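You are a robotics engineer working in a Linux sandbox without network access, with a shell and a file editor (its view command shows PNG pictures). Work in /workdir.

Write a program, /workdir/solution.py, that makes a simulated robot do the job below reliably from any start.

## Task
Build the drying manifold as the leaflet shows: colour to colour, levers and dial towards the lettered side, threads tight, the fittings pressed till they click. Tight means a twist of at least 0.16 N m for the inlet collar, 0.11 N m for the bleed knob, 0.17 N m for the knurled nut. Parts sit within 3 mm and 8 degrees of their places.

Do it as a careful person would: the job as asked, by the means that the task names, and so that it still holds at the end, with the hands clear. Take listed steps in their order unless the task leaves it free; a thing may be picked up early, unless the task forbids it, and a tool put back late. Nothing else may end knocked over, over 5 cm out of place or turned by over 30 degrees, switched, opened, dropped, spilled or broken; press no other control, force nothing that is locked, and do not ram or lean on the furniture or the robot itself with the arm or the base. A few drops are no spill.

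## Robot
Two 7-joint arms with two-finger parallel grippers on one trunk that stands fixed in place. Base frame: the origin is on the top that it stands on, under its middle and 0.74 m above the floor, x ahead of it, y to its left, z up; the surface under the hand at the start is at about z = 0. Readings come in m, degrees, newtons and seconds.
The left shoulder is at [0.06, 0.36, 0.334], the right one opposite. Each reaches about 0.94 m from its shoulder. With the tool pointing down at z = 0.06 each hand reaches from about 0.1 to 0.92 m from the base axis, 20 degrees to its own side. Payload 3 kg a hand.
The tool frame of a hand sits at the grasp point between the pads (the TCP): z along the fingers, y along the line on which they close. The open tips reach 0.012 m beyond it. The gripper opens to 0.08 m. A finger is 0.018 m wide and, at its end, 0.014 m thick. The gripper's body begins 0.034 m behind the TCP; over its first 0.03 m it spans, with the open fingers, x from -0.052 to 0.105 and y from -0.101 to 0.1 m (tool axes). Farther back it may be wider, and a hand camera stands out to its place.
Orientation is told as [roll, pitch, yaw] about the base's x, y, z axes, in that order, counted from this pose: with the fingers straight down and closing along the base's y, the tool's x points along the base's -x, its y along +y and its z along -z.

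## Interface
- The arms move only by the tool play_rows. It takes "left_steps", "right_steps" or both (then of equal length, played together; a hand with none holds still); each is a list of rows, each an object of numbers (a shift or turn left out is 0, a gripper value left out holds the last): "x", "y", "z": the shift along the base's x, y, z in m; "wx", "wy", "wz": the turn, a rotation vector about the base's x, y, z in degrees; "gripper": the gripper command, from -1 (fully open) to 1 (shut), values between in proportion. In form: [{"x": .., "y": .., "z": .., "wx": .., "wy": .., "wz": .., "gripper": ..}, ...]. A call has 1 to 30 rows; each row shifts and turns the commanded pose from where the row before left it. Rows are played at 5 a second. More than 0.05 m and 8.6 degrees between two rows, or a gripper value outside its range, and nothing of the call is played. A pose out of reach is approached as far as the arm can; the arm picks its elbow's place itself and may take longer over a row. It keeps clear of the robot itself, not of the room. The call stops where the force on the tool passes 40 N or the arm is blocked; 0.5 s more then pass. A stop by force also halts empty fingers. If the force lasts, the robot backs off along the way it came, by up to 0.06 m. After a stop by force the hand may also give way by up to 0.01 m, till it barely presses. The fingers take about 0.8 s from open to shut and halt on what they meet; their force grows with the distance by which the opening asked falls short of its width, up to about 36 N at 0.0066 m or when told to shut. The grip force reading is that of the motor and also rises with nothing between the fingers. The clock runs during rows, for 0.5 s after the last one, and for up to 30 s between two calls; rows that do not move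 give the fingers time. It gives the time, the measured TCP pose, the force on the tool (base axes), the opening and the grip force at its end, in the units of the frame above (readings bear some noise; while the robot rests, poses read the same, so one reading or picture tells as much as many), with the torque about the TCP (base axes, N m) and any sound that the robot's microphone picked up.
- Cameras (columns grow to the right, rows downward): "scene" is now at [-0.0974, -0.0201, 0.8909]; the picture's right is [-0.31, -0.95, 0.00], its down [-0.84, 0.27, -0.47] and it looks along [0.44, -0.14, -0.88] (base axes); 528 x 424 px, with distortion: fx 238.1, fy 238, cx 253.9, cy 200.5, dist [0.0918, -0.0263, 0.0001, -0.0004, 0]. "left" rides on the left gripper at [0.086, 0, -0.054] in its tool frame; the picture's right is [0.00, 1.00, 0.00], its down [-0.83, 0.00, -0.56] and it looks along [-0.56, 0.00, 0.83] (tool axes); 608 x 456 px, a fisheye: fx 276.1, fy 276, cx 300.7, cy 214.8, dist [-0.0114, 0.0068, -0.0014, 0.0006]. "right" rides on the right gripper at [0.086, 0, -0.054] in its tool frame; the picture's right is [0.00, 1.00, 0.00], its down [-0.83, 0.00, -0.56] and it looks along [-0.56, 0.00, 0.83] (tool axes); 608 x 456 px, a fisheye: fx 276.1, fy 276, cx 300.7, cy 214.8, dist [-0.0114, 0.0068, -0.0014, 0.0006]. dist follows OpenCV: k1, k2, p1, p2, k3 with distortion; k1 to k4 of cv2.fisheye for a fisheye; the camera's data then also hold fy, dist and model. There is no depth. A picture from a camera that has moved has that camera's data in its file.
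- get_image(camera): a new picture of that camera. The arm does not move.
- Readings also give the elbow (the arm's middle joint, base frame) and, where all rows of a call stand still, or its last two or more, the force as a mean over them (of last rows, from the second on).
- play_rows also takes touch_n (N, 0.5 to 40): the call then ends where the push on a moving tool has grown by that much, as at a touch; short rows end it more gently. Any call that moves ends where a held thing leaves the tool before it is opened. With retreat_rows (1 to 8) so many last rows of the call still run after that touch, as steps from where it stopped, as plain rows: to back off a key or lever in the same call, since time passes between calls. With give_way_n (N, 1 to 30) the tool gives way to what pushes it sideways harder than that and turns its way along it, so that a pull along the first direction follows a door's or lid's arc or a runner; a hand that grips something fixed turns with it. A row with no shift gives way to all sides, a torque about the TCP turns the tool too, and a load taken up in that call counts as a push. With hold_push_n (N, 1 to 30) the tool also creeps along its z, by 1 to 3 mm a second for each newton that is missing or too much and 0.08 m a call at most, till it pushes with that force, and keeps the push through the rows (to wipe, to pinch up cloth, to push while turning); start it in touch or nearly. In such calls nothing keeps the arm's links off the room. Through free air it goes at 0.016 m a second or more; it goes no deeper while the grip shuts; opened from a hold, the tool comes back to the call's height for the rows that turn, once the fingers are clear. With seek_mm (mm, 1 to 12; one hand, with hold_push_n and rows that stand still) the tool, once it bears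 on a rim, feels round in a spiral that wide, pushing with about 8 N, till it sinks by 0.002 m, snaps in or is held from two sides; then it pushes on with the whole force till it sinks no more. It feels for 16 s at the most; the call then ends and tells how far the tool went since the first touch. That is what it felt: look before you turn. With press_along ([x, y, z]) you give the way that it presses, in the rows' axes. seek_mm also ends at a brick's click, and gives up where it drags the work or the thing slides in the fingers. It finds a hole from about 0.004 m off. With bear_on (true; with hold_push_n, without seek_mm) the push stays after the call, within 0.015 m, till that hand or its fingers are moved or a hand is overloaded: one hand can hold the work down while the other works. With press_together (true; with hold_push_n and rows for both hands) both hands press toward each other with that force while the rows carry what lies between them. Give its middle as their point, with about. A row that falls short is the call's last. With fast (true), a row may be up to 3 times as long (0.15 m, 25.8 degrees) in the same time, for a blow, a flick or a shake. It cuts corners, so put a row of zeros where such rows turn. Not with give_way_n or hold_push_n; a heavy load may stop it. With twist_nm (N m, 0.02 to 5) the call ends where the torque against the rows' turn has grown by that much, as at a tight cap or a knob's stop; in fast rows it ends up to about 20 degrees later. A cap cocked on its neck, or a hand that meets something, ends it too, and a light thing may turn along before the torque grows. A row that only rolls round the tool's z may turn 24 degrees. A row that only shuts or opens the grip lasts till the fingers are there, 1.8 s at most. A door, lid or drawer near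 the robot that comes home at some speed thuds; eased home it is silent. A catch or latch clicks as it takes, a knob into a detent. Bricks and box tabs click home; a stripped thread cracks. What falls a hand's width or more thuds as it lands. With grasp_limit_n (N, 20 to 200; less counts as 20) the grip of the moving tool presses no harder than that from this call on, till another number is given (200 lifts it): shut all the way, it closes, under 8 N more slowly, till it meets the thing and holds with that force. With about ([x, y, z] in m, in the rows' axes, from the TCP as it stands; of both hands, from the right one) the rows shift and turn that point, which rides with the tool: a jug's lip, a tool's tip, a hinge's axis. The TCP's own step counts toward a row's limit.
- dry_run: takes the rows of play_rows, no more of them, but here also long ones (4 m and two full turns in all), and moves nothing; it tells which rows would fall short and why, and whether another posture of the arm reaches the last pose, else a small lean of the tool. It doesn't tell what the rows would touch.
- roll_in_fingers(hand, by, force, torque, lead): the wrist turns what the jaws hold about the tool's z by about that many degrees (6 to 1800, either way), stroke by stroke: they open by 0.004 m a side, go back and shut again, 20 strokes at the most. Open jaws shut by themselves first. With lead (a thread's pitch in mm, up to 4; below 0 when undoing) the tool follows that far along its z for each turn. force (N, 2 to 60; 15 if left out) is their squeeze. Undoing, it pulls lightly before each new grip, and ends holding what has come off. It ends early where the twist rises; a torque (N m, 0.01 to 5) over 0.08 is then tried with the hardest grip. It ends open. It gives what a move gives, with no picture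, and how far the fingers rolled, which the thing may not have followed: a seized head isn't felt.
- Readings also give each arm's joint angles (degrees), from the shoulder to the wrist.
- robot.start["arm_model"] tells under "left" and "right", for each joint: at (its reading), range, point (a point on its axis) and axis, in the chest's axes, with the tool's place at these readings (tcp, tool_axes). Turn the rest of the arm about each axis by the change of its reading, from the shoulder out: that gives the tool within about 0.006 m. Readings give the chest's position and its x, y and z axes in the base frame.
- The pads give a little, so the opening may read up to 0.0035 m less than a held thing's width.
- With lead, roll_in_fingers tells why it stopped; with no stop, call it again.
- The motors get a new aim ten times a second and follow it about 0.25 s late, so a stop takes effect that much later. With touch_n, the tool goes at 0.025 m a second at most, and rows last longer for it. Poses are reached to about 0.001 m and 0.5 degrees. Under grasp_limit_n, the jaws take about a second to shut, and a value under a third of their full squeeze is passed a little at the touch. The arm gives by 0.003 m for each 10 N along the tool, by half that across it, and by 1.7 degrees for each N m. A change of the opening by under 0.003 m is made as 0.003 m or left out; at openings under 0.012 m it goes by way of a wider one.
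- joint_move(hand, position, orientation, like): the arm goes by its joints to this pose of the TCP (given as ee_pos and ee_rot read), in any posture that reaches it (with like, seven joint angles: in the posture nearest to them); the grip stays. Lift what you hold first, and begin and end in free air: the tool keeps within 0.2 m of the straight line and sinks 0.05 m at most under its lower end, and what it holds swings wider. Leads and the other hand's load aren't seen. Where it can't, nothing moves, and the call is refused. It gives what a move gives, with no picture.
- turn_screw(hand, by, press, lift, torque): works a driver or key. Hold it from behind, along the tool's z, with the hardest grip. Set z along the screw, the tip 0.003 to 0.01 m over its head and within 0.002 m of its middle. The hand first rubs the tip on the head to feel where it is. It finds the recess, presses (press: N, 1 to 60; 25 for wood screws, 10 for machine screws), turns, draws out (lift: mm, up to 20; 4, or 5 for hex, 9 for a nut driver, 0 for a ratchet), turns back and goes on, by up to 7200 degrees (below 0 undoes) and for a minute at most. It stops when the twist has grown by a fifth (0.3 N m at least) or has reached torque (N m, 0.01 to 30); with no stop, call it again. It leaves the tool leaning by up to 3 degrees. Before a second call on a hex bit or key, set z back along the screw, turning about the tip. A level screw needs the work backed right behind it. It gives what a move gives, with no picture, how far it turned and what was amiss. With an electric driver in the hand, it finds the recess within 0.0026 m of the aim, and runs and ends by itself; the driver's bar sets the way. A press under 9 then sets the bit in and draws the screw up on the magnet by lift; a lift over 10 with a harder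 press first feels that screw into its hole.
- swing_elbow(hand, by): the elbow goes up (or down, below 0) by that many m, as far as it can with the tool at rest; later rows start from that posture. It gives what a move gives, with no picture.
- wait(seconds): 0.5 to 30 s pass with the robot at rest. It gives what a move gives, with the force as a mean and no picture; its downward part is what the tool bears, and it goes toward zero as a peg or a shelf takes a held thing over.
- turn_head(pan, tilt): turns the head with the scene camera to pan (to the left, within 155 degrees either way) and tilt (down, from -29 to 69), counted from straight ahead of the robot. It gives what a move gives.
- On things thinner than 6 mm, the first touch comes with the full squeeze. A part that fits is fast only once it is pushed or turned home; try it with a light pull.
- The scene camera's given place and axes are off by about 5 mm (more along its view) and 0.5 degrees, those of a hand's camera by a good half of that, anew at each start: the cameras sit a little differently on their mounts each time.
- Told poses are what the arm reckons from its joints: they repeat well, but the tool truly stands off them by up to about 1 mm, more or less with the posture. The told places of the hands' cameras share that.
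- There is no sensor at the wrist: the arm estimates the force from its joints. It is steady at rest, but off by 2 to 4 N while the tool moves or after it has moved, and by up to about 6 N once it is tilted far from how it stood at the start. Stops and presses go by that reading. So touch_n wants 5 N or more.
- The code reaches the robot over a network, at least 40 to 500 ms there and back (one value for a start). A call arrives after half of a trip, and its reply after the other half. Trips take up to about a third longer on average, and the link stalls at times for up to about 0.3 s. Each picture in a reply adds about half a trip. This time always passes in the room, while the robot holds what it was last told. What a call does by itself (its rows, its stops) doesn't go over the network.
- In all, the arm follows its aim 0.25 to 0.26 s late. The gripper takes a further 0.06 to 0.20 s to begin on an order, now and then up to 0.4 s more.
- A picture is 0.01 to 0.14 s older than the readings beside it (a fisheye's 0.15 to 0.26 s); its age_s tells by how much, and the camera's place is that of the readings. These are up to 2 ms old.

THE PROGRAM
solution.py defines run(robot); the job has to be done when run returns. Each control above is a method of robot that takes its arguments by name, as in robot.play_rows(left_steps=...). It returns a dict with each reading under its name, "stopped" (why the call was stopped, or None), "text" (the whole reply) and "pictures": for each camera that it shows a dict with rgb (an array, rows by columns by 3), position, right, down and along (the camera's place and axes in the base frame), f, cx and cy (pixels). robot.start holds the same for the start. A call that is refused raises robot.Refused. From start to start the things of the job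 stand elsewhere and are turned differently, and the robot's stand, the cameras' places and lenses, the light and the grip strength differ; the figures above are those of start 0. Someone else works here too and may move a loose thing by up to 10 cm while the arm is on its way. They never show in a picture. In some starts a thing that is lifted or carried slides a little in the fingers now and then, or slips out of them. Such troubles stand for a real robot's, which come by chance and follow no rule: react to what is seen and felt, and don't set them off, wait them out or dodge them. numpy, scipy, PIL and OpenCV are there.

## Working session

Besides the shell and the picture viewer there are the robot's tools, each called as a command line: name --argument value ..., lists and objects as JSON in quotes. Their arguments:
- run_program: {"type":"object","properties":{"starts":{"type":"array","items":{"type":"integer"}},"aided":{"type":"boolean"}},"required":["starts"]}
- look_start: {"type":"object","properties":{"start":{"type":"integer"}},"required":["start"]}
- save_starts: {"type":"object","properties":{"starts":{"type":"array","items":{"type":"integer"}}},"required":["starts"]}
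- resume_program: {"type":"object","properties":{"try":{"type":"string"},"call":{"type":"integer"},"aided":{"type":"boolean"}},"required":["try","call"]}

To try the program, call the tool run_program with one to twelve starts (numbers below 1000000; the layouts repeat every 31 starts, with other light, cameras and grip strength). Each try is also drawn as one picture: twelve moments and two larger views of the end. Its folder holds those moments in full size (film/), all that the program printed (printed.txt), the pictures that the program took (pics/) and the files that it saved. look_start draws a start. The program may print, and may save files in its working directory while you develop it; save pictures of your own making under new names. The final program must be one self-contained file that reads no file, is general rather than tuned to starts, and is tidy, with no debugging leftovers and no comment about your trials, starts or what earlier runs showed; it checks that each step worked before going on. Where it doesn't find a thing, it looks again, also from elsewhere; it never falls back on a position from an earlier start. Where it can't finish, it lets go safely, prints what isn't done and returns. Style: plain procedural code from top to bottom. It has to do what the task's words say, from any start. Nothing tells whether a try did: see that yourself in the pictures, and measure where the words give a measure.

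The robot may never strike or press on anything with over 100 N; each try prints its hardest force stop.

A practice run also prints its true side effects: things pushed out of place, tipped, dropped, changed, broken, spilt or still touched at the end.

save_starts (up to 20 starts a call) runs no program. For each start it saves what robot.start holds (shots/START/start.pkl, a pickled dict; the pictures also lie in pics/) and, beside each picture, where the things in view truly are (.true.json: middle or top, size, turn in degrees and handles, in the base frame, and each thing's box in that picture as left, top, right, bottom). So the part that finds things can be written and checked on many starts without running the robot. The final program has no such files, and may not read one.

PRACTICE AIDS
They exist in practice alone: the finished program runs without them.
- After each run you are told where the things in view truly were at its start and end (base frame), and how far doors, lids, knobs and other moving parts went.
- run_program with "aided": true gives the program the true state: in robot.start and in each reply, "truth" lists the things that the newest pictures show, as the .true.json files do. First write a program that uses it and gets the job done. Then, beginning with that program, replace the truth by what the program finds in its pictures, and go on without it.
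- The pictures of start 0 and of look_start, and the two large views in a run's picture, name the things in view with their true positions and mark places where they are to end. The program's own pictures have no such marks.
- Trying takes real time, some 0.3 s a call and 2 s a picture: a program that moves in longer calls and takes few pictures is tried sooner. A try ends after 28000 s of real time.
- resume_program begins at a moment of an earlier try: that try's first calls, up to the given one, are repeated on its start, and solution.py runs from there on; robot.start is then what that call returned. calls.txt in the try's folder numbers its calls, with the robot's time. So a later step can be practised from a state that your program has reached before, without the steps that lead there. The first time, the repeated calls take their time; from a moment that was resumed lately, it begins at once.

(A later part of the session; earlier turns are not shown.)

```bash
cd /workdir; ls; wc -l dev/parts/*.py; cat dev/config.py; cat dev/build.sh
```

```text
dev
pics
runs
shots
solution.py
start0
tab.py
tab2.py
   21 dev/parts/00_head.py
  151 dev/parts/10_basics.py
  125 dev/parts/15_shapes.py
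   95 dev/parts/20_camera.py
  131 dev/parts/30_fit.py
  103 dev/parts/35_bench.py
  150 dev/parts/40_parts.py
  150 dev/parts/50_motion.py
  127 dev/parts/55_look.py
  297 dev/parts/60_plan.py
  332 dev/parts/70_work.py
 1682 total
RESUME=None
CAP=1100
#!/bin/bash
# usage: build.sh [dev main]   (no argument: the final program)
cd /workdir
if [ -z "$1" ]; then cat dev/parts/*.py > solution.py; else cat dev/parts/*.py dev/$1 > solution.py; fi
python -c "import ast;ast.parse(open('/workdir/solution.py').read())" && wc -l solution.py
```

```bash
cd /workdir; cat dev/parts/00_head.py dev/parts/10_basics.py dev/parts/15_shapes.py dev/parts/50_motion.py
```

```text
"""Builds the drying manifold of the leaflet, step by step."""
import heapq
import itertools

import cv2
import numpy as np
from scipy.spatial import ConvexHull
from scipy.spatial.transform import Rotation

MM = 0.001
AHEAD, SIDEWAYS, UP = np.eye(3)
HANDS = ('left', 'right')
OTHER = {'left': 'right', 'right': 'left'}
FINGERS_DOWN = np.diag([-1.0, 1.0, -1.0, 1.0])
MAST = np.array([-0.03, 0])
ELBOW_PULL = np.array([0, 0, 0.2, 0, 0.05, 0, 0])

state = {}
arms = {}
cameras = {name: dict(mount=np.zeros(6), gains=np.ones(3, np.float32)) for name in HANDS + ('scene',)}
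world = {}


# ---------------------------------------------------------------- poses

def length(v):
    return np.sqrt(np.einsum('...i,...i', v, v))


def unit(v):
    return np.asarray(v, float) / (length(v)[..., None] + 1e-12)


def cross(a, b):
    a, b = np.asarray(a), np.asarray(b)
    return a[..., [1, 2, 0]] * b[..., [2, 0, 1]] - a[..., [2, 0, 1]] * b[..., [1, 2, 0]]


def shift(v):
    pose = np.eye(4)
    pose[:3, 3] = v
    return pose


def turn(axis, degrees):
    pose = np.eye(4)
    pose[:3, :3] = cv2.Rodrigues(unit(axis) * np.radians(degrees))[0]
    return pose


def frame(origin, z, x):
    """The pose at origin with this z axis and its x axis as near to x as can be."""
    z = unit(z)
    x = unit(np.asarray(x, float) - z * np.dot(x, z))
    pose = shift(origin)
    pose[:3, :3] = np.stack([x, cross(z, x), z], axis=1)
    return pose


def inverse(pose):
    back = np.eye(4)
    back[:3, :3] = pose[:3, :3].T
    back[:3, 3] = -pose[:3, :3].T @ pose[:3, 3]
    return back


def apply(pose, points):
    return np.asarray(points, float) @ pose[:3, :3].T + pose[:3, 3]


def raised(pose, by):
    return shift(UP * by) @ pose


def spun(pose, rotation):
    """The pose turned about its own origin by a rotation given in base axes."""
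    return shift(pose[:3, 3]) @ rotation @ shift(-pose[:3, 3]) @ pose


def gap(a, b):
    """The shift (m) and the rotation vector (degrees) that lead from a to b."""
    rotation = Rotation.from_matrix(b[:3, :3] @ a[:3, :3].T)
    return b[:3, 3] - a[:3, 3], rotation.as_rotvec(degrees=True)


def apart(a, b):
    step, twist = gap(a, b)
    return length(step), length(twist)


def angle_between(a, b):
    return np.degrees(np.arccos(np.clip(np.dot(unit(a), unit(b)), -1, 1)))


def heading(v):
    return np.degrees(np.arctan2(v[1], v[0]))


def tool_down(position, yaw=0, pitch=0):
    return shift(position) @ turn(UP, yaw) @ turn(SIDEWAYS, pitch) @ FINGERS_DOWN


# ---------------------------------------------------------------- arm model

def tool(hand):
    reading = state['reading']
    pose = shift(reading[hand + '_ee_pos'])
    pose[:3, :3] = Rotation.from_euler('xyz', reading[hand + '_ee_rot'], degrees=True).as_matrix()
    return pose @ FINGERS_DOWN


def joints(hand):
    return np.array(state['reading'][hand + '_joint angles'], float)


def read_arms(start):
    """Keeps each arm's joint axes and limits, in the base frame."""
    chest = shift(start['chest position'])
    chest[:3, :3] = np.transpose(start['chest axes'])
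    for hand in HANDS:
        model = start['arm_model'][hand]
        home = shift(model['tcp'])
        home[:3, :3] = np.transpose(model['tool_axes'])
        arms[hand] = dict(points=apply(chest, model['point']), axes=unit(model['axis']) @ chest[:3, :3].T,
                          at=np.array(model['at']), limits=np.array(model['range']).T, home=chest @ home)


def arm_at(hand, angles):
    """The tool pose, the joints' points and their axes at these joint angles."""
    arm = arms[hand]
    pose, points, axes = np.eye(4), np.empty((7, 3)), np.empty((7, 3))
    for k, by in enumerate(np.radians(angles - arm['at'])):
        point, axis = arm['points'][k], arm['axes'][k]
        points[k], axes[k] = pose[:3, :3] @ point + pose[:3, 3], pose[:3, :3] @ axis
        step = np.eye(4)
        step[:3, :3] = cv2.Rodrigues(axis * by)[0]
        step[:3, 3] = point - step[:3, :3] @ point
        pose = pose @ step
    return pose @ arm['home'], points, axes


def solve_arm(hand, goal, angles, rounds=12):
    """Joint angles near the given ones that reach goal, or None."""
    low, high = arms[hand]['limits']
    for count in range(rounds):
        pose, points, axes = arm_at(hand, angles)
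        error = np.r_[goal[:3, 3] - pose[:3, 3], 0.3 * cv2.Rodrigues(goal[:3, :3] @ pose[:3, :3].T)[0][:, 0]]
        if count > 1 and length(error) < 0.0015:
            return angles
        jacobian = np.vstack([cross(axes, pose[:3, 3] - points).T, 0.3 * axes.T])
        pseudo = jacobian.T @ np.linalg.inv(jacobian @ jacobian.T + 2e-4 * np.eye(6))
        ease = np.maximum(low + 20 - angles, 0) - np.maximum(angles - high + 20, 0) - angles * ELBOW_PULL
        step = np.degrees(pseudo @ error) + (np.eye(7) - pseudo @ jacobian) @ ease * 0.6 ** count
        angles = np.clip(angles + step * min(1, 25 / (abs(step).max() + 1e-9)), low + 1.5, high - 1.5)
    return None


def clear_of_robot(hand, angles):
    """Whether the arm keeps its distance from the head's mast and from the other arm's shoulder."""
    pose, points, _ = arm_at(hand, angles)
    points = np.vstack([points[[3, 5]], apply(pose, [(0, 0, -0.13), (0, 0.08, -0.07), (0, -0.08, -0.07), (0.09, 0, -0.07)])])
    return all((length(points[:, :2] - column) > room).all() for column, room in (
        (MAST, (0.19, 0.11, 0.11, 0.09, 0.09, 0.08)), (arms[OTHER[hand]]['points'][0][:2], (0.3, 0.215, 0.2, 0.13, 0.13, 0.13))))


def follow(hand, path, angles):
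    """Whether the arm can keep to a path from these joint angles."""
    for index, pose in enumerate(path):
        angles = solve_arm(hand, pose, angles)
        if angles is None or (index > 0 and not clear_of_robot(hand, angles)):
            return False
    return True


# ---------------------------------------------------------------- shapes, as lists of convex pieces (sizes in mm)

def piece(corners, paint):
    corners = np.asarray(corners, float) * MM
    planes = np.unique(ConvexHull(corners).equations.round(6), axis=0)
    return dict(corners=corners, normals=planes[:, :3], offsets=planes[:, 3], paint=paint)


def brick(xs, ys, zs, paint):
    return piece([(x, y, z) for x in xs for y in ys for z in zs], paint)


def drum(radius, ends, paint, at=(0, 0), axis=2):
    """A cylinder along one of the three axes."""
    angles = np.radians(np.arange(9, 360, 18))
    ring = at + 1.006 * radius * np.c_[np.cos(angles), np.sin(angles)]
    return piece(np.vstack([np.insert(ring, axis, end, axis=1) for end in ends]), paint)


def disc(radius, level, paint, at=(0, 0), axis=2):
    return drum(radius, (level - 0.05, level + 0.05), paint, at, axis)


def placed(shape, pose):
    moved = []
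    for each in shape:
        normals = each['normals'] @ pose[:3, :3].T
        moved.append(dict(each, corners=apply(pose, each['corners']), normals=normals,
                          offsets=each['offsets'] - normals @ pose[:3, 3]))
    return moved


def corners_of(shape):
    return np.vstack([each['corners'] for each in shape])


def middle_of(shape):
    corners = corners_of(shape)
    return (corners.min(axis=0) + corners.max(axis=0)) / 2


def size_of(shape):
    return min(length(np.ptp(corners_of(shape), axis=0)), 0.1)


def cast(shape, origin, directions):
    """For each ray the piece that it meets first (-1 for none) and how far off that is."""
    nearest, met = np.full(len(directions), 9.0), np.full(len(directions), -1)
    for index, each in enumerate(shape):
        slope = each['normals'] @ directions.T + 1e-12
        reach = -(each['normals'] @ origin + each['offsets'])[:, None] / slope
        enter = np.where(slope < 0, reach, -9).max(axis=0)
        hit = (enter < np.where(slope > 0, reach, 9).min(axis=0)) & (enter > 0) & (enter < nearest)
        nearest[hit], met[hit] = enter[hit], index
    return met, nearest


def separations(one, two):
    """For each piece of one shape how far each piece of the other lies outside its farthest face."""
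    beyond = np.vstack([each['normals'] for each in one]) @ corners_of(two).T
    beyond = np.minimum.reduceat(beyond, np.cumsum([0] + [len(each['corners']) for each in two[:-1]]), axis=1)
    beyond += np.concatenate([each['offsets'] for each in one])[:, None]
    return np.maximum.reduceat(beyond, np.cumsum([0] + [len(each['normals']) for each in one[:-1]]), axis=0)


def clearance(one, two):
    """The least gap between two shapes, below 0 where they overlap."""
    return np.maximum(separations(one, two), separations(two, one).T).min()


FINGERS = [piece([(x * half, side * y, z) for x in (1, -1) for half, thick, z in ((9, 14, 12), (10.5, 27, -34))
                  for y in (0, thick)], None) for side in (1, -1)]
PALM = [piece([(x * half, y, z) for x in (1, -1) for y in (-101, 101) for half, z in ((20, -34), (30, -60), (32, -100))], None),
        brick((-52, -20), (-18, 18), (-48, -84), None),
        piece([(x, y, z) for y in (-16, 16) for x, z in ((98, -48), (111, -68), (75, -62), (90, -100))], None),
        drum(48, (-100, -260), None)]


def hand_shape(opening):
    return placed(FINGERS[:1], shift(SIDEWAYS * opening / 2)) + placed(FINGERS[1:], shift(-SIDEWAYS * opening / 2)) + PALM


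PORTS = [('red', 120), ('blue', 72), ('black', 24), ('yellow', -24), ('black', -72), ('green', -120)]
PORT_ROW, BACK_ROW = -38, 28
BORE, STUDS, GAUGE_HOLE, KNOB_HOLE = 112, (50, -34), -78, -124
BLOCK_TOP, BOARD_TOP, RACK_FLOOR = 49 * MM, 9 * MM, 12 * MM
LIKE_ENOUGH, SURE = 0.3, 0.45

BLOCK_BODY = [brick((-64, 64), (-150, 150), (-40, -0.1), 'orange')]
BLOCK_FACE = BLOCK_BODY + [disc(15, 0, colour, (PORT_ROW, y)) for colour, y in PORTS]
BLOCK = BLOCK_FACE + [drum(23.5, (0, 8), 'black', (BACK_ROW, BORE))] + [
    drum(2.4, (0, 21), 'mirror', (BACK_ROW, y)) for y in STUDS]
BOARD = [brick((-169, 169), (-317, 317), (-9, 0), 'wood'),
         brick((-47, 55), (166, 310), (0, 16), 'rack'), brick((-40, 55), (-314, -170), (0, 16), 'rack')]
TABLE = [brick((-2000, 2000), (-2000, 2000), (-500, 0), None)]
LEAFLET = [piece([(x, y, z) for y in (-213, 213) for x, z in ((171, -9), (326, 262), (335, 262), (335, -9))], None)]
ARM_FOOT = [drum(62, (0, 400), None), piece([(x, y * side, z) for side in (1, -1) for x, y, z in (
    (74, 30, 0), (45, 72, 0), (-150, 97, 0), (62, 25, 140), (25, 62, 140), (-150, 70, 110))], None)]


def valve(colour):
    return [drum(10, (13, 48), colour), drum(5.8, (0, 13), colour), brick((14.5, 18), (-3.5, 3.5), (16.5, 38.5), 'lever')]


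def tail(colour):
    return [drum(8.5, (13, 26), colour), drum(5, (0, 13), colour), drum(6, (26, 46), colour)]


SHAPES = {
    'filter': [drum(18, (0, 42), 'pleats'), disc(18, 42, 'black'), disc(18, 0, 'black')],
    'collar': [drum(28, (0, 33), 'black'), drum(17, (33, 50), 'black')],
    'eye': [brick((-13, 13), (-56, 56), (0, 4), 'slate'), brick((-8, 8), (-19, 19), (44, 56), 'black')]
    + [brick((-8, 8), (y - 3, y + 3), (4, 44), 'black') for y in (-16, 16)]
    + [disc(4, 4, 'gap', (0, y)) for y in (-42, 42)],
    'nut': [drum(12.5, (7, 19), 'mirror'), drum(8, (0, 7), 'mirror'), disc(12.5, 19, 'steel'), disc(12.5, 7, 'steel'),
            disc(8, 0, 'steel'), disc(3, 19.1, 'hole'), disc(3, -0.1, 'hole')],
    'knob': [drum(13, (12, 26), 'mirror'), drum(3.5, (0, 12), 'brass'), disc(13, 26, 'white'), disc(13, 12, 'white')],
    'gauge': [drum(20, (-9, 9), 'mirror', (0, 45), 0), drum(7, (13, 26), 'brass'), drum(5, (0, 13), 'brass'),
              disc(20, 9, 'face', (0, 45), 0), disc(20, -9, 'face', (0, 45), 0), disc(2.2, 9.2, 'hole', (0, 45), 0)],
    'stopper': [drum(10, (13, 28), 'black'), drum(5.8, (0, 13), 'black')]}
COLOURS = [colour for colour, _ in PORTS if colour != 'black']
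SHAPES.update({colour + ' valve': valve(colour) for colour in COLOURS})
SHAPES.update({colour + ' tail': tail(colour) for colour in COLOURS})


# ---------------------------------------------------------------- moving

CRUISE = 0.135
PARKED = np.array([-20.0, -25, -28, 142, -13, 61, -9])


class Setback(Exception):
    """A step didn't work."""


def require(condition, trouble):
    if not condition:
        raise Setback(trouble)


def command(name, **arguments):
    state['reading'] = getattr(state['robot'], name)(**arguments)
    state['clicks'] += any(sound in str(state['reading'].get('heard')) for sound in ('snap', 'click'))
    return state['reading']


def width(hand):
    return state['reading'][hand + '_width']


def row_of(step, twist):
    return {key: float(value) for key, value in zip(('x', 'y', 'z', 'wx', 'wy', 'wz'), np.r_[step, twist])}


def rows_along(start, path):
    rows = []
    for pose in path:
        step, twist = gap(start, pose)
        count = int(max(length(step) / 0.048, length(twist) / 8.4)) + 1
        rows += [row_of(step / count, twist / count) for _ in range(count)]
        start = pose
    return rows


def still(count):
    return [{'x': 0.0} for _ in range(count)]


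def play(hand, rows, **options):
    for first in range(0, len(rows), 30):
        reply = command('play_rows', **{hand + '_steps': rows[first:first + 30]}, **options)
        if reply['stopped']:
            break
    return reply


def move(hand, path, opening=None, **options):
    """Goes through the poses of path and tells whether the tool arrived."""
    rows = rows_along(tool(hand), path) + still(2)
    if opening is not None:
        rows[0]['gripper'] = 1 - opening / 0.04
    play(hand, rows, **options)
    distance, angle = apart(tool(hand), path[-1])
    return distance < 4 * MM and angle < 3


def feel(hand, goal, force=6):
    """Goes to goal unless something is in the way; a first stop may be noise, so it tries once more."""
    return move(hand, [goal], touch_n=force) or move(hand, [goal], touch_n=force)


def jaws(hand, opening):
    play(hand, [{'gripper': 1 - opening / 0.04}] + still(1))


def backed(pose, by):
    return pose @ shift(-UP * by)


def held_by(hand):
    return next((part for part in world['parts'] if part['hand'] == hand), None)


def lift_needed(shape, pose):
    """How far a shape that rides on the tool has to be raised from this pose to pass over everything."""
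    lift = max(0, CRUISE - apply(pose, corners_of(shape))[:, 2].min())
    while 'board' in world and clearance(placed(shape, raised(pose, lift)), placed(LEAFLET, world['board'])) < 0.015:
        lift += 0.02
    return lift


def crossing(hand, start, goal, long_way):
    """Poses that lead from start to goal round the arm's own foot, rolling the short or the long way."""
    swing = angle_between(start[:3, 2], goal[:3, 2])
    axis = cross(start[:3, 2], goal[:3, 2]) + 1e-9 * AHEAD
    rest = inverse(turn(axis, swing) @ start) @ goal
    roll = heading(rest[:3, 0])
    roll -= 360 * np.sign(roll) * long_way
    foot = arms[hand]['points'][0][:2]
    count = int(max(apart(start, goal)[0] / 0.095, np.hypot(swing, roll) / 24.5)) + 1
    path = []
    for part in np.linspace(0, 1, count + 1):
        pose = turn(axis, swing * part) @ start @ turn(UP, roll * part)
        pose[:3, 3] = start[:3, 3] + part * (goal[:3, 3] - start[:3, 3])
        pose[:2, 3] = foot + unit(pose[:2, 3] - foot) * max(0.31 * (0 < part < 1), length(pose[:2, 3] - foot))
        path.append(pose)
    return path


def allowed(hand, path):
    """Whether the robot itself finds a path in reach."""
    rows = [row_of(*gap(a, b)) for a, b in zip([tool(hand)] + path, path)]
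    return 'every row is in reach' in state['robot'].dry_run(**{hand + '_steps': rows[:30]})


def route(hand, goal, onward=(), ask=False):
    """A path up, over everything and down to goal from which the arm can go on through more poses; or None.

    Close to the arm's own foot the tool comes and goes along its own axis."""
    part = held_by(hand)
    shape = hand_shape(0.08) + (placed(SHAPES[part['kind']], part['hold']) if part else [])
    start, end = (backed(pose, 0.1 * (length(pose[:2, 3] - arms[hand]['points'][0][:2]) < 0.22)) for pose in (tool(hand), goal))
    for long_way in (False, True):
        path = crossing(hand, start, end, long_way)
        lifts = np.array([lift_needed(shape, pose) for pose in path])
        levels = lifts + [pose[2, 3] for pose in path]
        levels = np.minimum(np.maximum.accumulate(levels), np.maximum.accumulate(levels[::-1])[::-1])
        path = [raised(pose, level - pose[2, 3]) for pose, level in zip(path, levels)] + [goal]
        if follow(hand, path + list(onward), joints(hand)) and (not ask or allowed(hand, path + list(onward))):
            return path
    return None


def travel(hand, goal, opening=None, onward=()):
    """Takes the tool over everything to goal, feeling its way down at the end."""
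    path = route(hand, goal, onward, True)
    require(path, 'out of reach')
    if goal[2, 3] > CRUISE + 0.04:
        require(move(hand, path, opening), 'stopped on the way')
    else:
        require(move(hand, path[:-1], opening) and feel(hand, goal), 'stopped on the way')


def park(hand):
    """Takes a hand out to its own side, and untwists the arm if need be."""
    side = 1 if hand == 'left' else -1
    spot = tool_down([0.33, 0.68 * side, 0.33], 30 * side)
    if abs(joints(hand) - PARKED).max() < 40 and apart(tool(hand), spot)[0] < 0.01:
        return
    path = route(hand, spot)
    if not (path and move(hand, path)) or abs(joints(hand) - PARKED).max() >= 40:
        move(hand, [raised(tool(hand), max(0, 0.33 - tool(hand)[2, 3]))])
        command('joint_move', hand=hand, position=spot[:3, 3].tolist(), orientation=[0, 0, 30 * side], like=PARKED.tolist())
```

```bash
cd /workdir; cat dev/parts/55_look.py dev/parts/60_plan.py
```

```text
# ---------------------------------------------------------------- looking

CAMERA_AT = np.array([0.086, 0, -0.054])
CAMERA_ALONG = np.array([-0.56, 0, 0.83])


def strain(hand, point):
    """How far a point lies from the distance at which the arm works best."""
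    return abs(length(point[:2] - arms[hand]['points'][0][:2]) - 0.48)


def look_from(hand, eye, yaw, pitch):
    """A view from as near to eye as the arm gets, or None."""
    pose = tool_down(eye, yaw, pitch) @ shift(-CAMERA_AT)
    inward = unit(np.r_[0.42, 0.25 if hand == 'left' else -0.25, pose[2, 3]] - pose[:3, 3])
    for step in np.arange(0, 0.15, 0.02):
        path = route(hand, shift(inward * step) @ pose)
        if path:
            move(hand, path, 0.08)
            return photograph(hand)
    return None


def look_at(point, count=2, first_yaw=0):
    """Close views of a point from sides that differ."""
    screens = [each for each in surroundings() if not near([each], point, 0.012)] + placed(BLOCK_BODY, world['block'])
    ring = point + np.array([(0, 0, 0), (0.02, 0, 0), (-0.02, 0, 0), (0, 0.02, 0), (0, -0.02, 0)])
    options = []
    for hand, yaw, pitch, distance in itertools.product(HANDS, range(first_yaw, first_yaw + 360, 30), (-15, 0, 15, 30), (0.17, 0.21, 0.26)):
        pose = tool_down(point, yaw, pitch) @ shift(-CAMERA_AT - CAMERA_ALONG * distance)
        eye = apply(pose, CAMERA_AT)
        if lift_needed(hand_shape(0.08), pose) < 0.012:
            hidden = (cast(screens, eye, unit(ring - eye))[1] < length(ring - eye) - 5 * MM).sum()
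            options.append((hidden + 20 * distance + abs(pitch - 5) / 20 + 6 * strain(hand, point), hand, pose, unit(eye - point)))
    views, sides = [], []
    for _, hand, pose, side in sorted(options, key=lambda option: option[0])[:150]:
        if len(views) < count and all(angle_between(side, other) > 40 for other in sides):
            if route(hand, pose):
                park(OTHER[hand])
                path = route(hand, pose, ask=True)
                if path and move(hand, path, 0.08):
                    views.append(photograph(hand))
                    sides.append(side)
    require(views, 'it cannot be looked at')
    return views


def seat_of(part):
    return world['block'] @ part['seat']


def place_block(block):
    """Notes the block's pose; what sits in it goes along."""
    for part in world['parts']:
        if part['seater'] and part['pose'] is not None:
            part['pose'] = block @ inverse(world['block']) @ part['pose']
    world['block'] = block


def sight_block(views, screens):
    block = refine(BLOCK_FACE, world['block'], views, screens, (3 * MM, 3 * MM, 1e-6, 1e-3, 1e-3, 1.5), (8, 5, 3, 2.5))
    require(likeness(BLOCK_FACE, block, views, screens)[0] > 0.35, 'the block is not where it was')
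    place_block(block)


# The survey's views: ahead and aside of the board's middle, height, yaw and pitch; the first two see the cloths.
SURVEY = [(0.14, 0.37, 0.28, 90, 25), (0.08, 0.37, 0.28, 90, 25), (0.07, 0.27, 0.24, 0, 20), (-0.08, 0.27, 0.24, 0, 34),
          (-0.085, 0.08, 0.24, 0, 34), (0.085, 0.08, 0.24, 0, 15), (0.05, 0.06, 0.21, 80, 15), (0.05, 0.13, 0.21, -90, 5)]


def sweep(hand, stations):
    """One hand's views over its half of the board."""
    side = 1 if hand == 'left' else -1
    park(OTHER[hand])
    views = [look_from(hand, world['board'][:3, 3] * (1, 1, 0) + (x, side * y, z), side * yaw, pitch)
             for x, y, z, yaw, pitch in stations]
    return [view for view in views if view]


def survey():
    """Finds the block, the board, the cloths and the parts, and calibrates the hands' cameras."""
    for hand in HANDS:
        move(hand, [raised(tool(hand), max(0, 0.33 - tool(hand)[2, 3]))])
        park(hand)
    found = sight_kit(photograph('scene'))
    require(found, 'the block is not in sight')
    place_block(found[0])
    world['board'] = found[1]
    views = {hand: sweep(hand, SURVEY) for hand in HANDS}
    for hand in HANDS:
        place_block(calibrate(hand, views[hand], found[0]))
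    both = views['left'] + views['right']
    sight_block(both, [])
    world['board'] = refine(BOARD, world['board'], both, placed(BLOCK_BODY, world['block']),
                            (0.01, 0.01, 1e-6, 1e-3, 1e-3, 2), (16, 10, 6, 3))
    world['cloths'] = [each for hand in HANDS for each in find_cloths(views[hand][:2])]
    find_parts(both, world['board'][:3, 3] + 0.02 * AHEAD, 0.3, 0.4)


def confirm(part, views, enough):
    """Fits a part anew where it is thought to be; it loses its pose if the views don't show it there."""
    spot = centre(part)
    screens = near(surroundings(part), spot, 0.09)
    known = settle(SHAPES[part['kind']], part['pose'], views, screens)
    score, pose = max((belief(part['kind'], known, views, screens), known),
                      best_at(part['kind'], spot, views, screens), key=lambda result: result[0])
    part.update(pose=None, last=spot)
    if score > enough and not overlaps(part['kind'], pose):
        part.update(pose=pose, score=score)


def locate(part):
    """Looks closely at a part; if it isn't where it was seen last, looks for it nearby and then everywhere."""
    for search_round in range(4):
        if part['pose'] is None and search_round < 2 and part['last'] is not None:
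            views = look_at(part['last'], 3, 15 * search_round)
            find_parts(views, part['last'], 0.15, 0.15)
        if part['pose'] is None:
            views = [view for hand in HANDS for view in sweep(hand, SURVEY[2:])]
            find_parts(views, world['board'][:3, 3] + 0.02 * AHEAD, 0.36, 0.45)
        if part['pose'] is not None:
            confirm(part, look_at(centre(part), 2, 15 * search_round), SURE - 0.04 * search_round)
        if part['pose'] is not None:
            return
    raise Setback('not found')


# ---------------------------------------------------------------- choosing grips

# How each part is taken near its top and near its foot: the level (mm) that the fingers may reach, and its width there.
GRIPS = {'filter': ((27, 36), (21, 36)), 'collar': ((35, 34), (21, 56)), 'eye': ((40, 16), (34, 38)),
         'nut': ((10, 25), (5.5, 16)), 'knob': ((14, 26), (10, 7)), 'gauge': ((43, 18), (22, 14)),
         'stopper': ((15.5, 20), (11, 11.6)), 'valve': ((30, 20), (11, 11.6)), 'tail': ((28, 12), (21, 17))}
PUSH = 0.035
PAD = np.array([(x, 0, z) for x in (-9, 9) for z in (-6, 12)]) * MM
FLATS = {'valve': [AHEAD], 'gauge': [SIDEWAYS, -SIDEWAYS], 'eye': [SIDEWAYS, -SIDEWAYS]}
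SPINS = {'valve': [0], 'gauge': [0], 'eye': [0, 180], 'nut': [90, -90]}


def grip_at(kind, end, rotation):
    """A grip near the top or the foot of a part, with the tool turned like this in the part's frame."""
    limit, across = np.array(GRIPS[family(kind)][end == 'foot']) * MM
    reach = apply(rotation, PAD)[:, 2]
    lever_hidden = family(kind) == 'valve' and end == 'top' and rotation[0, 0] < 0
    return dict(end=end, width=across, risk=3 * lever_hidden,
                pose=raised(rotation, limit - (reach.max() if end == 'foot' else reach.min())))


def upright(part):
    return abs(part['pose'][2, 2]) > 0.7


def square_grips(part):
    """The grips from above that lie flat against a part."""
    shape, up = SHAPES[part['kind']], part['pose'][2, :3]
    rolls = range(0, 360, 15) if upright(part) else (heading(up), heading(up) + 180)
    if part['kind'] in ('eye', 'gauge'):
        rolls = range(0, 360, 90)
    turns = [turn(UP, roll) @ turn(SIDEWAYS, lean) @ FINGERS_DOWN for roll in rolls for lean in range(-180, 180, 15)]
    grips = [grip_at(part['kind'], end, each) for each in turns if each[:3, 2] @ up < -0.66 for end in ('top', 'foot')]
    return [grip for grip in grips if abs(clearance(placed(hand_shape(grip['width']), grip['pose']), shape)) < 0.8 * MM]


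def pinches(part):
    """Grips across a lying part at any angle; it may turn in them, so they serve only to move it."""
    middle = apply(part['pose'], SHAPES[part['kind']][0]['corners'].mean(axis=0))
    grid = level_grid(middle, 0.07, 0.07, MM)
    footprint = grid[heights(body(part), grid) > 0]
    grips = []
    for yaw, offset in itertools.product(range(0, 360, 15), np.array([0, 4, -4, 9, -9, 16, -16, 24, -24]) * MM):
        axes = tool_down(middle, yaw) @ shift(AHEAD * offset)
        points = apply(inverse(axes), footprint)
        points = points[abs(points[:, 0]) < 10 * MM]
        if len(points) < 80:
            continue
        low, high = points[:, 1].min() - MM / 2, points[:, 1].max() + MM / 2
        first, second = (points[abs(points[:, 1] - end) < 1.5 * MM, 0] for end in (low, high))
        skew = max(0, first.min() - second.max(), second.min() - first.max())
        grips += [dict(end='any', width=high - low, risk=3 + (abs(offset) + skew) / (5 * MM),
                       pose=inverse(part['pose']) @ axes @ shift(SIDEWAYS * (low + high) / 2) @ turn(SIDEWAYS, lean))
                  for lean in range(-45, 46, 15) if high - low < 0.072]
    return grips


def room_at(pose, opening, solid):
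    """The room round the open hand at this pose and on its way there; below 0 where it would touch something."""
    shape = hand_shape(opening)
    if clearance(placed(shape, pose), solid) < 0.7 * MM:
        return -1
    return min(clearance(placed(shape, each), solid) for each in (raised(pose, 8 * MM), backed(pose, 0.025), backed(pose, 0.05)))


def fitted(grip, part, solid):
    """The grip clear of the ground, opened as wide and set as deep as there is room for; or None."""
    pose, shape = part['pose'] @ grip['pose'], body(part)
    if clearance(placed(hand_shape(grip['width'] + 5 * MM), raised(pose, 8 * MM)), solid) < 0:
        return None
    for slack, shallower in np.array([(14, 0), (9, 0), (9, 3), (5, 0), (5, 3), (9, 8.5)]) * MM:
        opening = min(grip['width'] + slack, 0.08)
        tips = apply(pose, corners_of(hand_shape(opening)[:2]))
        lift = max(0, (heights(supports(), tips) + 1.5 * MM - tips[:, 2]).max()) + shallower
        goal = raised(pose, lift)
        deep = lift < 8.6 * MM and (shallower < 4 * MM or corners_of(shape)[:, 2].max() - tips[:, 2].min() > 0.017 and upright(part))
        room = room_at(goal, opening, solid) if deep else -1
        if room > min(3 * MM, slack / 4) and clearance(placed(hand_shape(opening), goal), shape) > 1.5 * MM:
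            cost = (22 - min(room / MM, 8) - (slack - shallower) / MM) / 3
            return dict(grip, pose=inverse(part['pose']) @ goal, opening=opening, cost=cost)
    return None


def takings(part, grips, solid):
    """Those of these grips with which a hand can take a part where it rests, the best first."""
    solid = near(solid, centre(part), 0.25) + TABLE
    strains = {hand: strain(hand, centre(part)) for hand in HANDS}
    queue = sorted((grip['risk'] + angle_between(grip['pose'][:3, 2], -part['pose'][2, :3]) / 12, index, '', grip)
                   for index, grip in enumerate(grips))
    while queue:
        cost, index, hand, grip = heapq.heappop(queue)
        if hand:
            if route(hand, backed(part['pose'] @ grip['pose'], 0.05), [part['pose'] @ grip['pose']]):
                yield hand, grip
            continue
        grip = fitted(grip, part, solid)
        for hand in HANDS if grip else ():
            goal = part['pose'] @ grip['pose']
            total = cost + grip['cost'] + sum(1 + 4 * (other == hand and apart(goal, pose)[1] < 25)
                                              for other, pose in part['tried'] if apart(goal, pose)[0] < 0.025)
            rank = total + 8 * (strains[hand] - min(strains.values())) + (1 + goal[0, 0]) / 4
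            if total < 15 and strains[hand] < 0.42:
                heapq.heappush(queue, (rank, index, hand, dict(grip, cost=total)))


def any_taking(part, solid):
    """The best hand and grip with which to move a part at all, or None."""
    return next(takings(part, square_grips(part) + ([] if upright(part) else pinches(part)), solid), None)


def neighbours(part, within):
    """The loose parts round this one; first those that are near and tall."""
    loose = [other for other in world['parts'] if other is not part and other['pose'] is not None and not other['seater']]
    return sorted((other for other in loose if length(centre(other) - centre(part)) < within),
                  key=lambda other: length(centre(other) - centre(part)) - 2 * centre(other)[2])[:4]


def in_the_way(part):
    """The loose parts that keep the hands from this one."""
    others = neighbours(part, 0.14)
    for count in range(1, len(others) + 1):
        taking = any_taking(part, surroundings(part, *others[:count]))
        if taking:
            goal = part['pose'] @ taking[1]['pose']
            return [other for other in others[:count] if room_at(goal, taking[1]['opening'], body(other)) < 3 * MM]
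    return []


def pushes(part, solid):
    """The steps in which a part can slide, each with how near it stays to what stands round it."""
    shape = body(part)
    axis, grid = np.array([each['corners'].mean(axis=0) for each in shape]), level_grid(centre(part), 0.12, 0.12, 4 * MM)
    above = heights(solid, grid) - corners_of(shape)[:, 2].min()
    walls, tall = grid[above > 4 * MM][:, :2], np.minimum(above[above > 4 * MM], 0.1)
    for way in range(0, 360, 15):
        steps = [turn(UP, way)[:3, 0] * PUSH * share for share in (0.25, 0.5, 0.75, 1)]
        steps = list(itertools.takewhile(lambda step: clearance(placed(shape, shift(0.7 * step + 4 * MM * UP)), fixtures()) > -MM, steps))
        room = [(length((axis + step)[:, None, :2] - walls) - 0.4 * tall).min(initial=0.06) for step in [0] + steps]
        if len(steps) > 1 and room[-1] > room[0] + MM:
            yield -np.mean(room[1:]) / MM, way, length(steps[-1])


def pushing(part):
    """The hand, its pose beside a part and the step with which it pushes the part farthest into the open; or None."""
    shape, solid = body(part), near(surroundings(part), centre(part), 0.25) + TABLE
    corners = np.vstack([corners_of(shape), shape[0]['corners'].mean(axis=0)])
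    options = sorted((cost + abs(slant) / 8 + abs(aside) / 4 + abs(lean) / 8, way, far, slant, aside, roll, lean)
                     for (cost, way, far), slant, aside, roll, lean in itertools.product(
                         pushes(part, solid), (0, 15, -15, 30, -30), (0, 8, -8, 16, -16), range(0, 360, 90), (0, 20, -20)))
    for _, way, far, slant, aside, roll, lean in options:
        step, toward = turn(UP, way)[:3, 0] * far, turn(UP, way + slant)
        start = tool_down(corners[-1] + toward[:3, 1] * aside * MM, way + slant + roll, lean)
        tips = apply(start, corners_of(FINGERS)[corners_of(FINGERS)[:, 2] > 0])
        own, fingers = (apply(inverse(toward), points) for points in (corners, tips))
        beside = np.maximum(fingers[:, 1].min() - own[:, 1], own[:, 1] - fingers[:, 1].max())
        if beside[-1] > 0:
            continue
        back = toward[:3, 0] * (own[beside <= 0, 0].min() - fingers[:, 0].max() - 3.5 * MM)
        floor = heights(supports(), np.vstack([tips + back + step * by for by in (0, 0.5, 1)])).max() + 1.5 * MM
        start = shift(back + UP * (floor - tips[:, 2].min())) @ start
        if (floor < corners[-1, 2] + 3 * MM and room_at(start, 0, solid + shape) > MM
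                and all(clearance(placed(hand_shape(0), shift(step * by) @ start), solid) > MM for by in (0.5, 1))):
            for hand in sorted(HANDS, key=lambda hand: strain(hand, corners[-1])):
                tried = any(other == hand and apart(start, pose)[0] < 8 * MM for other, pose in part['tried'])
                if not tried and route(hand, backed(start, 0.05), [start, shift(step) @ start]):
                    return hand, start, step
    return None


def way_out(part):
    """The part to move first so as to free this one, with the push for it if it is not to be taken."""
    if any_taking(part, surroundings(part)):
        return part, None
    for other in in_the_way(part) + neighbours(part, 0.06):
        if any_taking(other, surroundings(other)):
            return other, None
    racked = upright(part) and on_rack(heights(supports(), centre(part)[None])[0])
    stroke = None if racked else pushing(part)
    if stroke:
        return part, stroke
    for other in neighbours(part, 0.14):
        if any_taking(other, surroundings(other)):
            return other, None
    raise Setback('no hand can get at it')


def squared(kind, hold):
    """A part's pose in the hand; a round part's x axis is laid along the tool's."""
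    return hold if family(kind) in FLATS else frame(hold[:3, 3], hold[:3, 2], AHEAD)


def seating(hand, part, hold):
    """The best turn about its seat for a part held like this, or None."""
    solid = near(surroundings(part), seat_of(part)[:3, 3], 0.25)
    opening = (GRIPS[family(part['kind'])][0][1] + 9) * MM
    half = THREADS[part['kind']][1] if part['kind'] in THREADS else 10
    options = []
    for spin in SPINS.get(family(part['kind']), range(-180, 180, 15)):
        goal = seat_of(part) @ turn(UP, spin) @ inverse(squared(part['kind'], hold))
        room = room_at(goal, opening, solid)
        if room > MM:
            options.append((goal[0, 0] - min(room / MM, 10), spin, goal))
    return next((spin for _, spin, goal in sorted(options, key=lambda option: option[0])
                 if route(hand, raised(goal, 0.06), [goal @ turn(UP, by * half) for by in (0, 0.5, 1, 0, -0.5, -1)])), None)


def meeting(giver, part, hold):
    """The giving hand's pose and the other hand's grip for handing a part over, or None."""
    kind, gives = part['kind'], inverse(hold)
    solid = surroundings(part) + TABLE
    takes = [grip_at(kind, 'top', frame(0 * UP, -UP, x)) for x in FLATS.get(family(kind), [gives[:3, 1], -gives[:3, 1]])]
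    takes = [grip for grip in takes if seating(OTHER[giver], part, inverse(grip['pose'])) is not None and clearance(
        placed(hand_shape(grip['width'] + 0.012), grip['pose']), placed(hand_shape(GRIPS[family(kind)][1][1] * MM), gives)) > MM]
    pair = frame(gives[:3, 3], gives[:3, 2] + UP, gives[:3, 2] - UP + 0.01 * gives[:3, 0])
    facing = frame(0 * UP, SIDEWAYS * (1 if giver == 'right' else -1), -UP)
    for roll, yaw, ahead, grip in itertools.product((0, 20, -20, 45, -45, 90, -90, 135, -135, 180), (0, 25, -25), (0.38, 0.46), takes):
        pose = shift([ahead, 0, 0.22]) @ turn(UP, yaw) @ turn(SIDEWAYS, roll) @ facing @ inverse(pair)
        give, take = pose @ gives, pose @ grip['pose']
        hands = placed(hand_shape(0.04), give) + placed(hand_shape(0.04), take)
        if (max(give[2, 2], take[2, 2]) < 0.1 and clearance(hands, solid) > 0.02 and route(giver, give, [backed(give, 0.06)])
                and route(OTHER[giver], backed(take, 0.12), [take])):
            return give, grip
    return None


def straight(grip):
    return grip['end'] == 'top' and grip['pose'][2, 2] < -0.999


def by_foot(grip):
    return grip['end'] == 'foot' and grip['pose'][2, 2] > -0.01 and grip['pose'][2, 0] < 0.01


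def plan(part):
    """The hand and grip with which a part gets to its seat, straight or by way of the other hand; or None."""
    grips = square_grips(part)
    for hand, grip in itertools.islice(takings(part, filter(straight, grips), surroundings(part)), 8):
        if seating(hand, part, inverse(grip['pose'])) is not None:
            return hand, grip
    for hand, grip in itertools.islice(takings(part, filter(by_foot, grips), surroundings(part)), 8):
        if meeting(hand, part, inverse(grip['pose'])):
            return hand, grip
    return None


def in_its_turn(part, pose, question):
    """The answer to a question about a part at this pose, once the parts before it are mounted."""
    poses = [other['pose'] for other in world['parts']]
    for other in itertools.takewhile(lambda other: other is not part, world['parts']):
        other['pose'] = seat_of(other)
    part['pose'] = pose
    answer = question(part)
    for other, before in zip(world['parts'], poses):
        other['pose'] = before
    return answer


def easy_to_take(part):
    taking = any_taking(part, surroundings(part))
    return taking is not None and taking[1]['cost'] < 7


def free_spots(part):
    """Level places within both arms' reach, the roomiest first."""
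    grid = level_grid(np.array([0.36, 0, 0]), 0.2, 0.3, 5 * MM)
    grid[..., 2] = heights(surroundings(part), grid)
    flat = cv2.morphologyEx(np.float32(grid[..., 2]), cv2.MORPH_GRADIENT, np.ones((3, 3))) < MM
    room = 5 * MM * cv2.distanceTransform(np.uint8(flat & (grid[..., 2] < BOARD_TOP + MM)), cv2.DIST_L2, 5)
    worth = (np.minimum(room, 0.045) - 0.15 * length(grid - (0.26, 0, 0)) + 0.05) * (room > 0.02)
    for hand in HANDS:
        worth *= length(grid[..., :2] - arms[hand]['points'][0][:2]) > 0.29
    spots = []
    for index in np.argsort(-worth.ravel())[:(worth > 0).sum()]:
        spot = grid.reshape(-1, 3)[index]
        if len(spots) < 20 and all(length(spot - other) > 0.035 for other in spots):
            spots.append(spot)
    return spots


def laydown(hand, part, hold, rotation):
    """A pose, turned like rotation but for its yaw, where this hand can put a part down and it is easy to take again."""
    shape = SHAPES[part['kind']]
    solid = surroundings(part) + TABLE
    opening = min(np.ptp(apply(hold, corners_of(shape))[:, 1]) + 8 * MM, 0.08)
    options = []
    for spot, yaw in itertools.product(free_spots(part), (0, 90, -90, 180, 45, -45, 135, -135)):
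        pose = resting(shape, turn(UP, yaw) @ rotation, spot)
        goal = pose @ inverse(hold)
        if (room_at(raised(goal, MM), opening, solid) > 3 * MM and clearance(placed(shape, raised(pose, 0.012)), solid) > 0.01
                and route(hand, raised(goal, 0.04), [goal], True)):
            chosen = in_its_turn(part, pose, plan)
            options.append((chosen[1]['cost'] if chosen else 99, pose))
            if options[-1][0] < 2 or len(options) == 16:
                break
    return min(options, key=lambda option: option[0], default=(0, None))[1]
```

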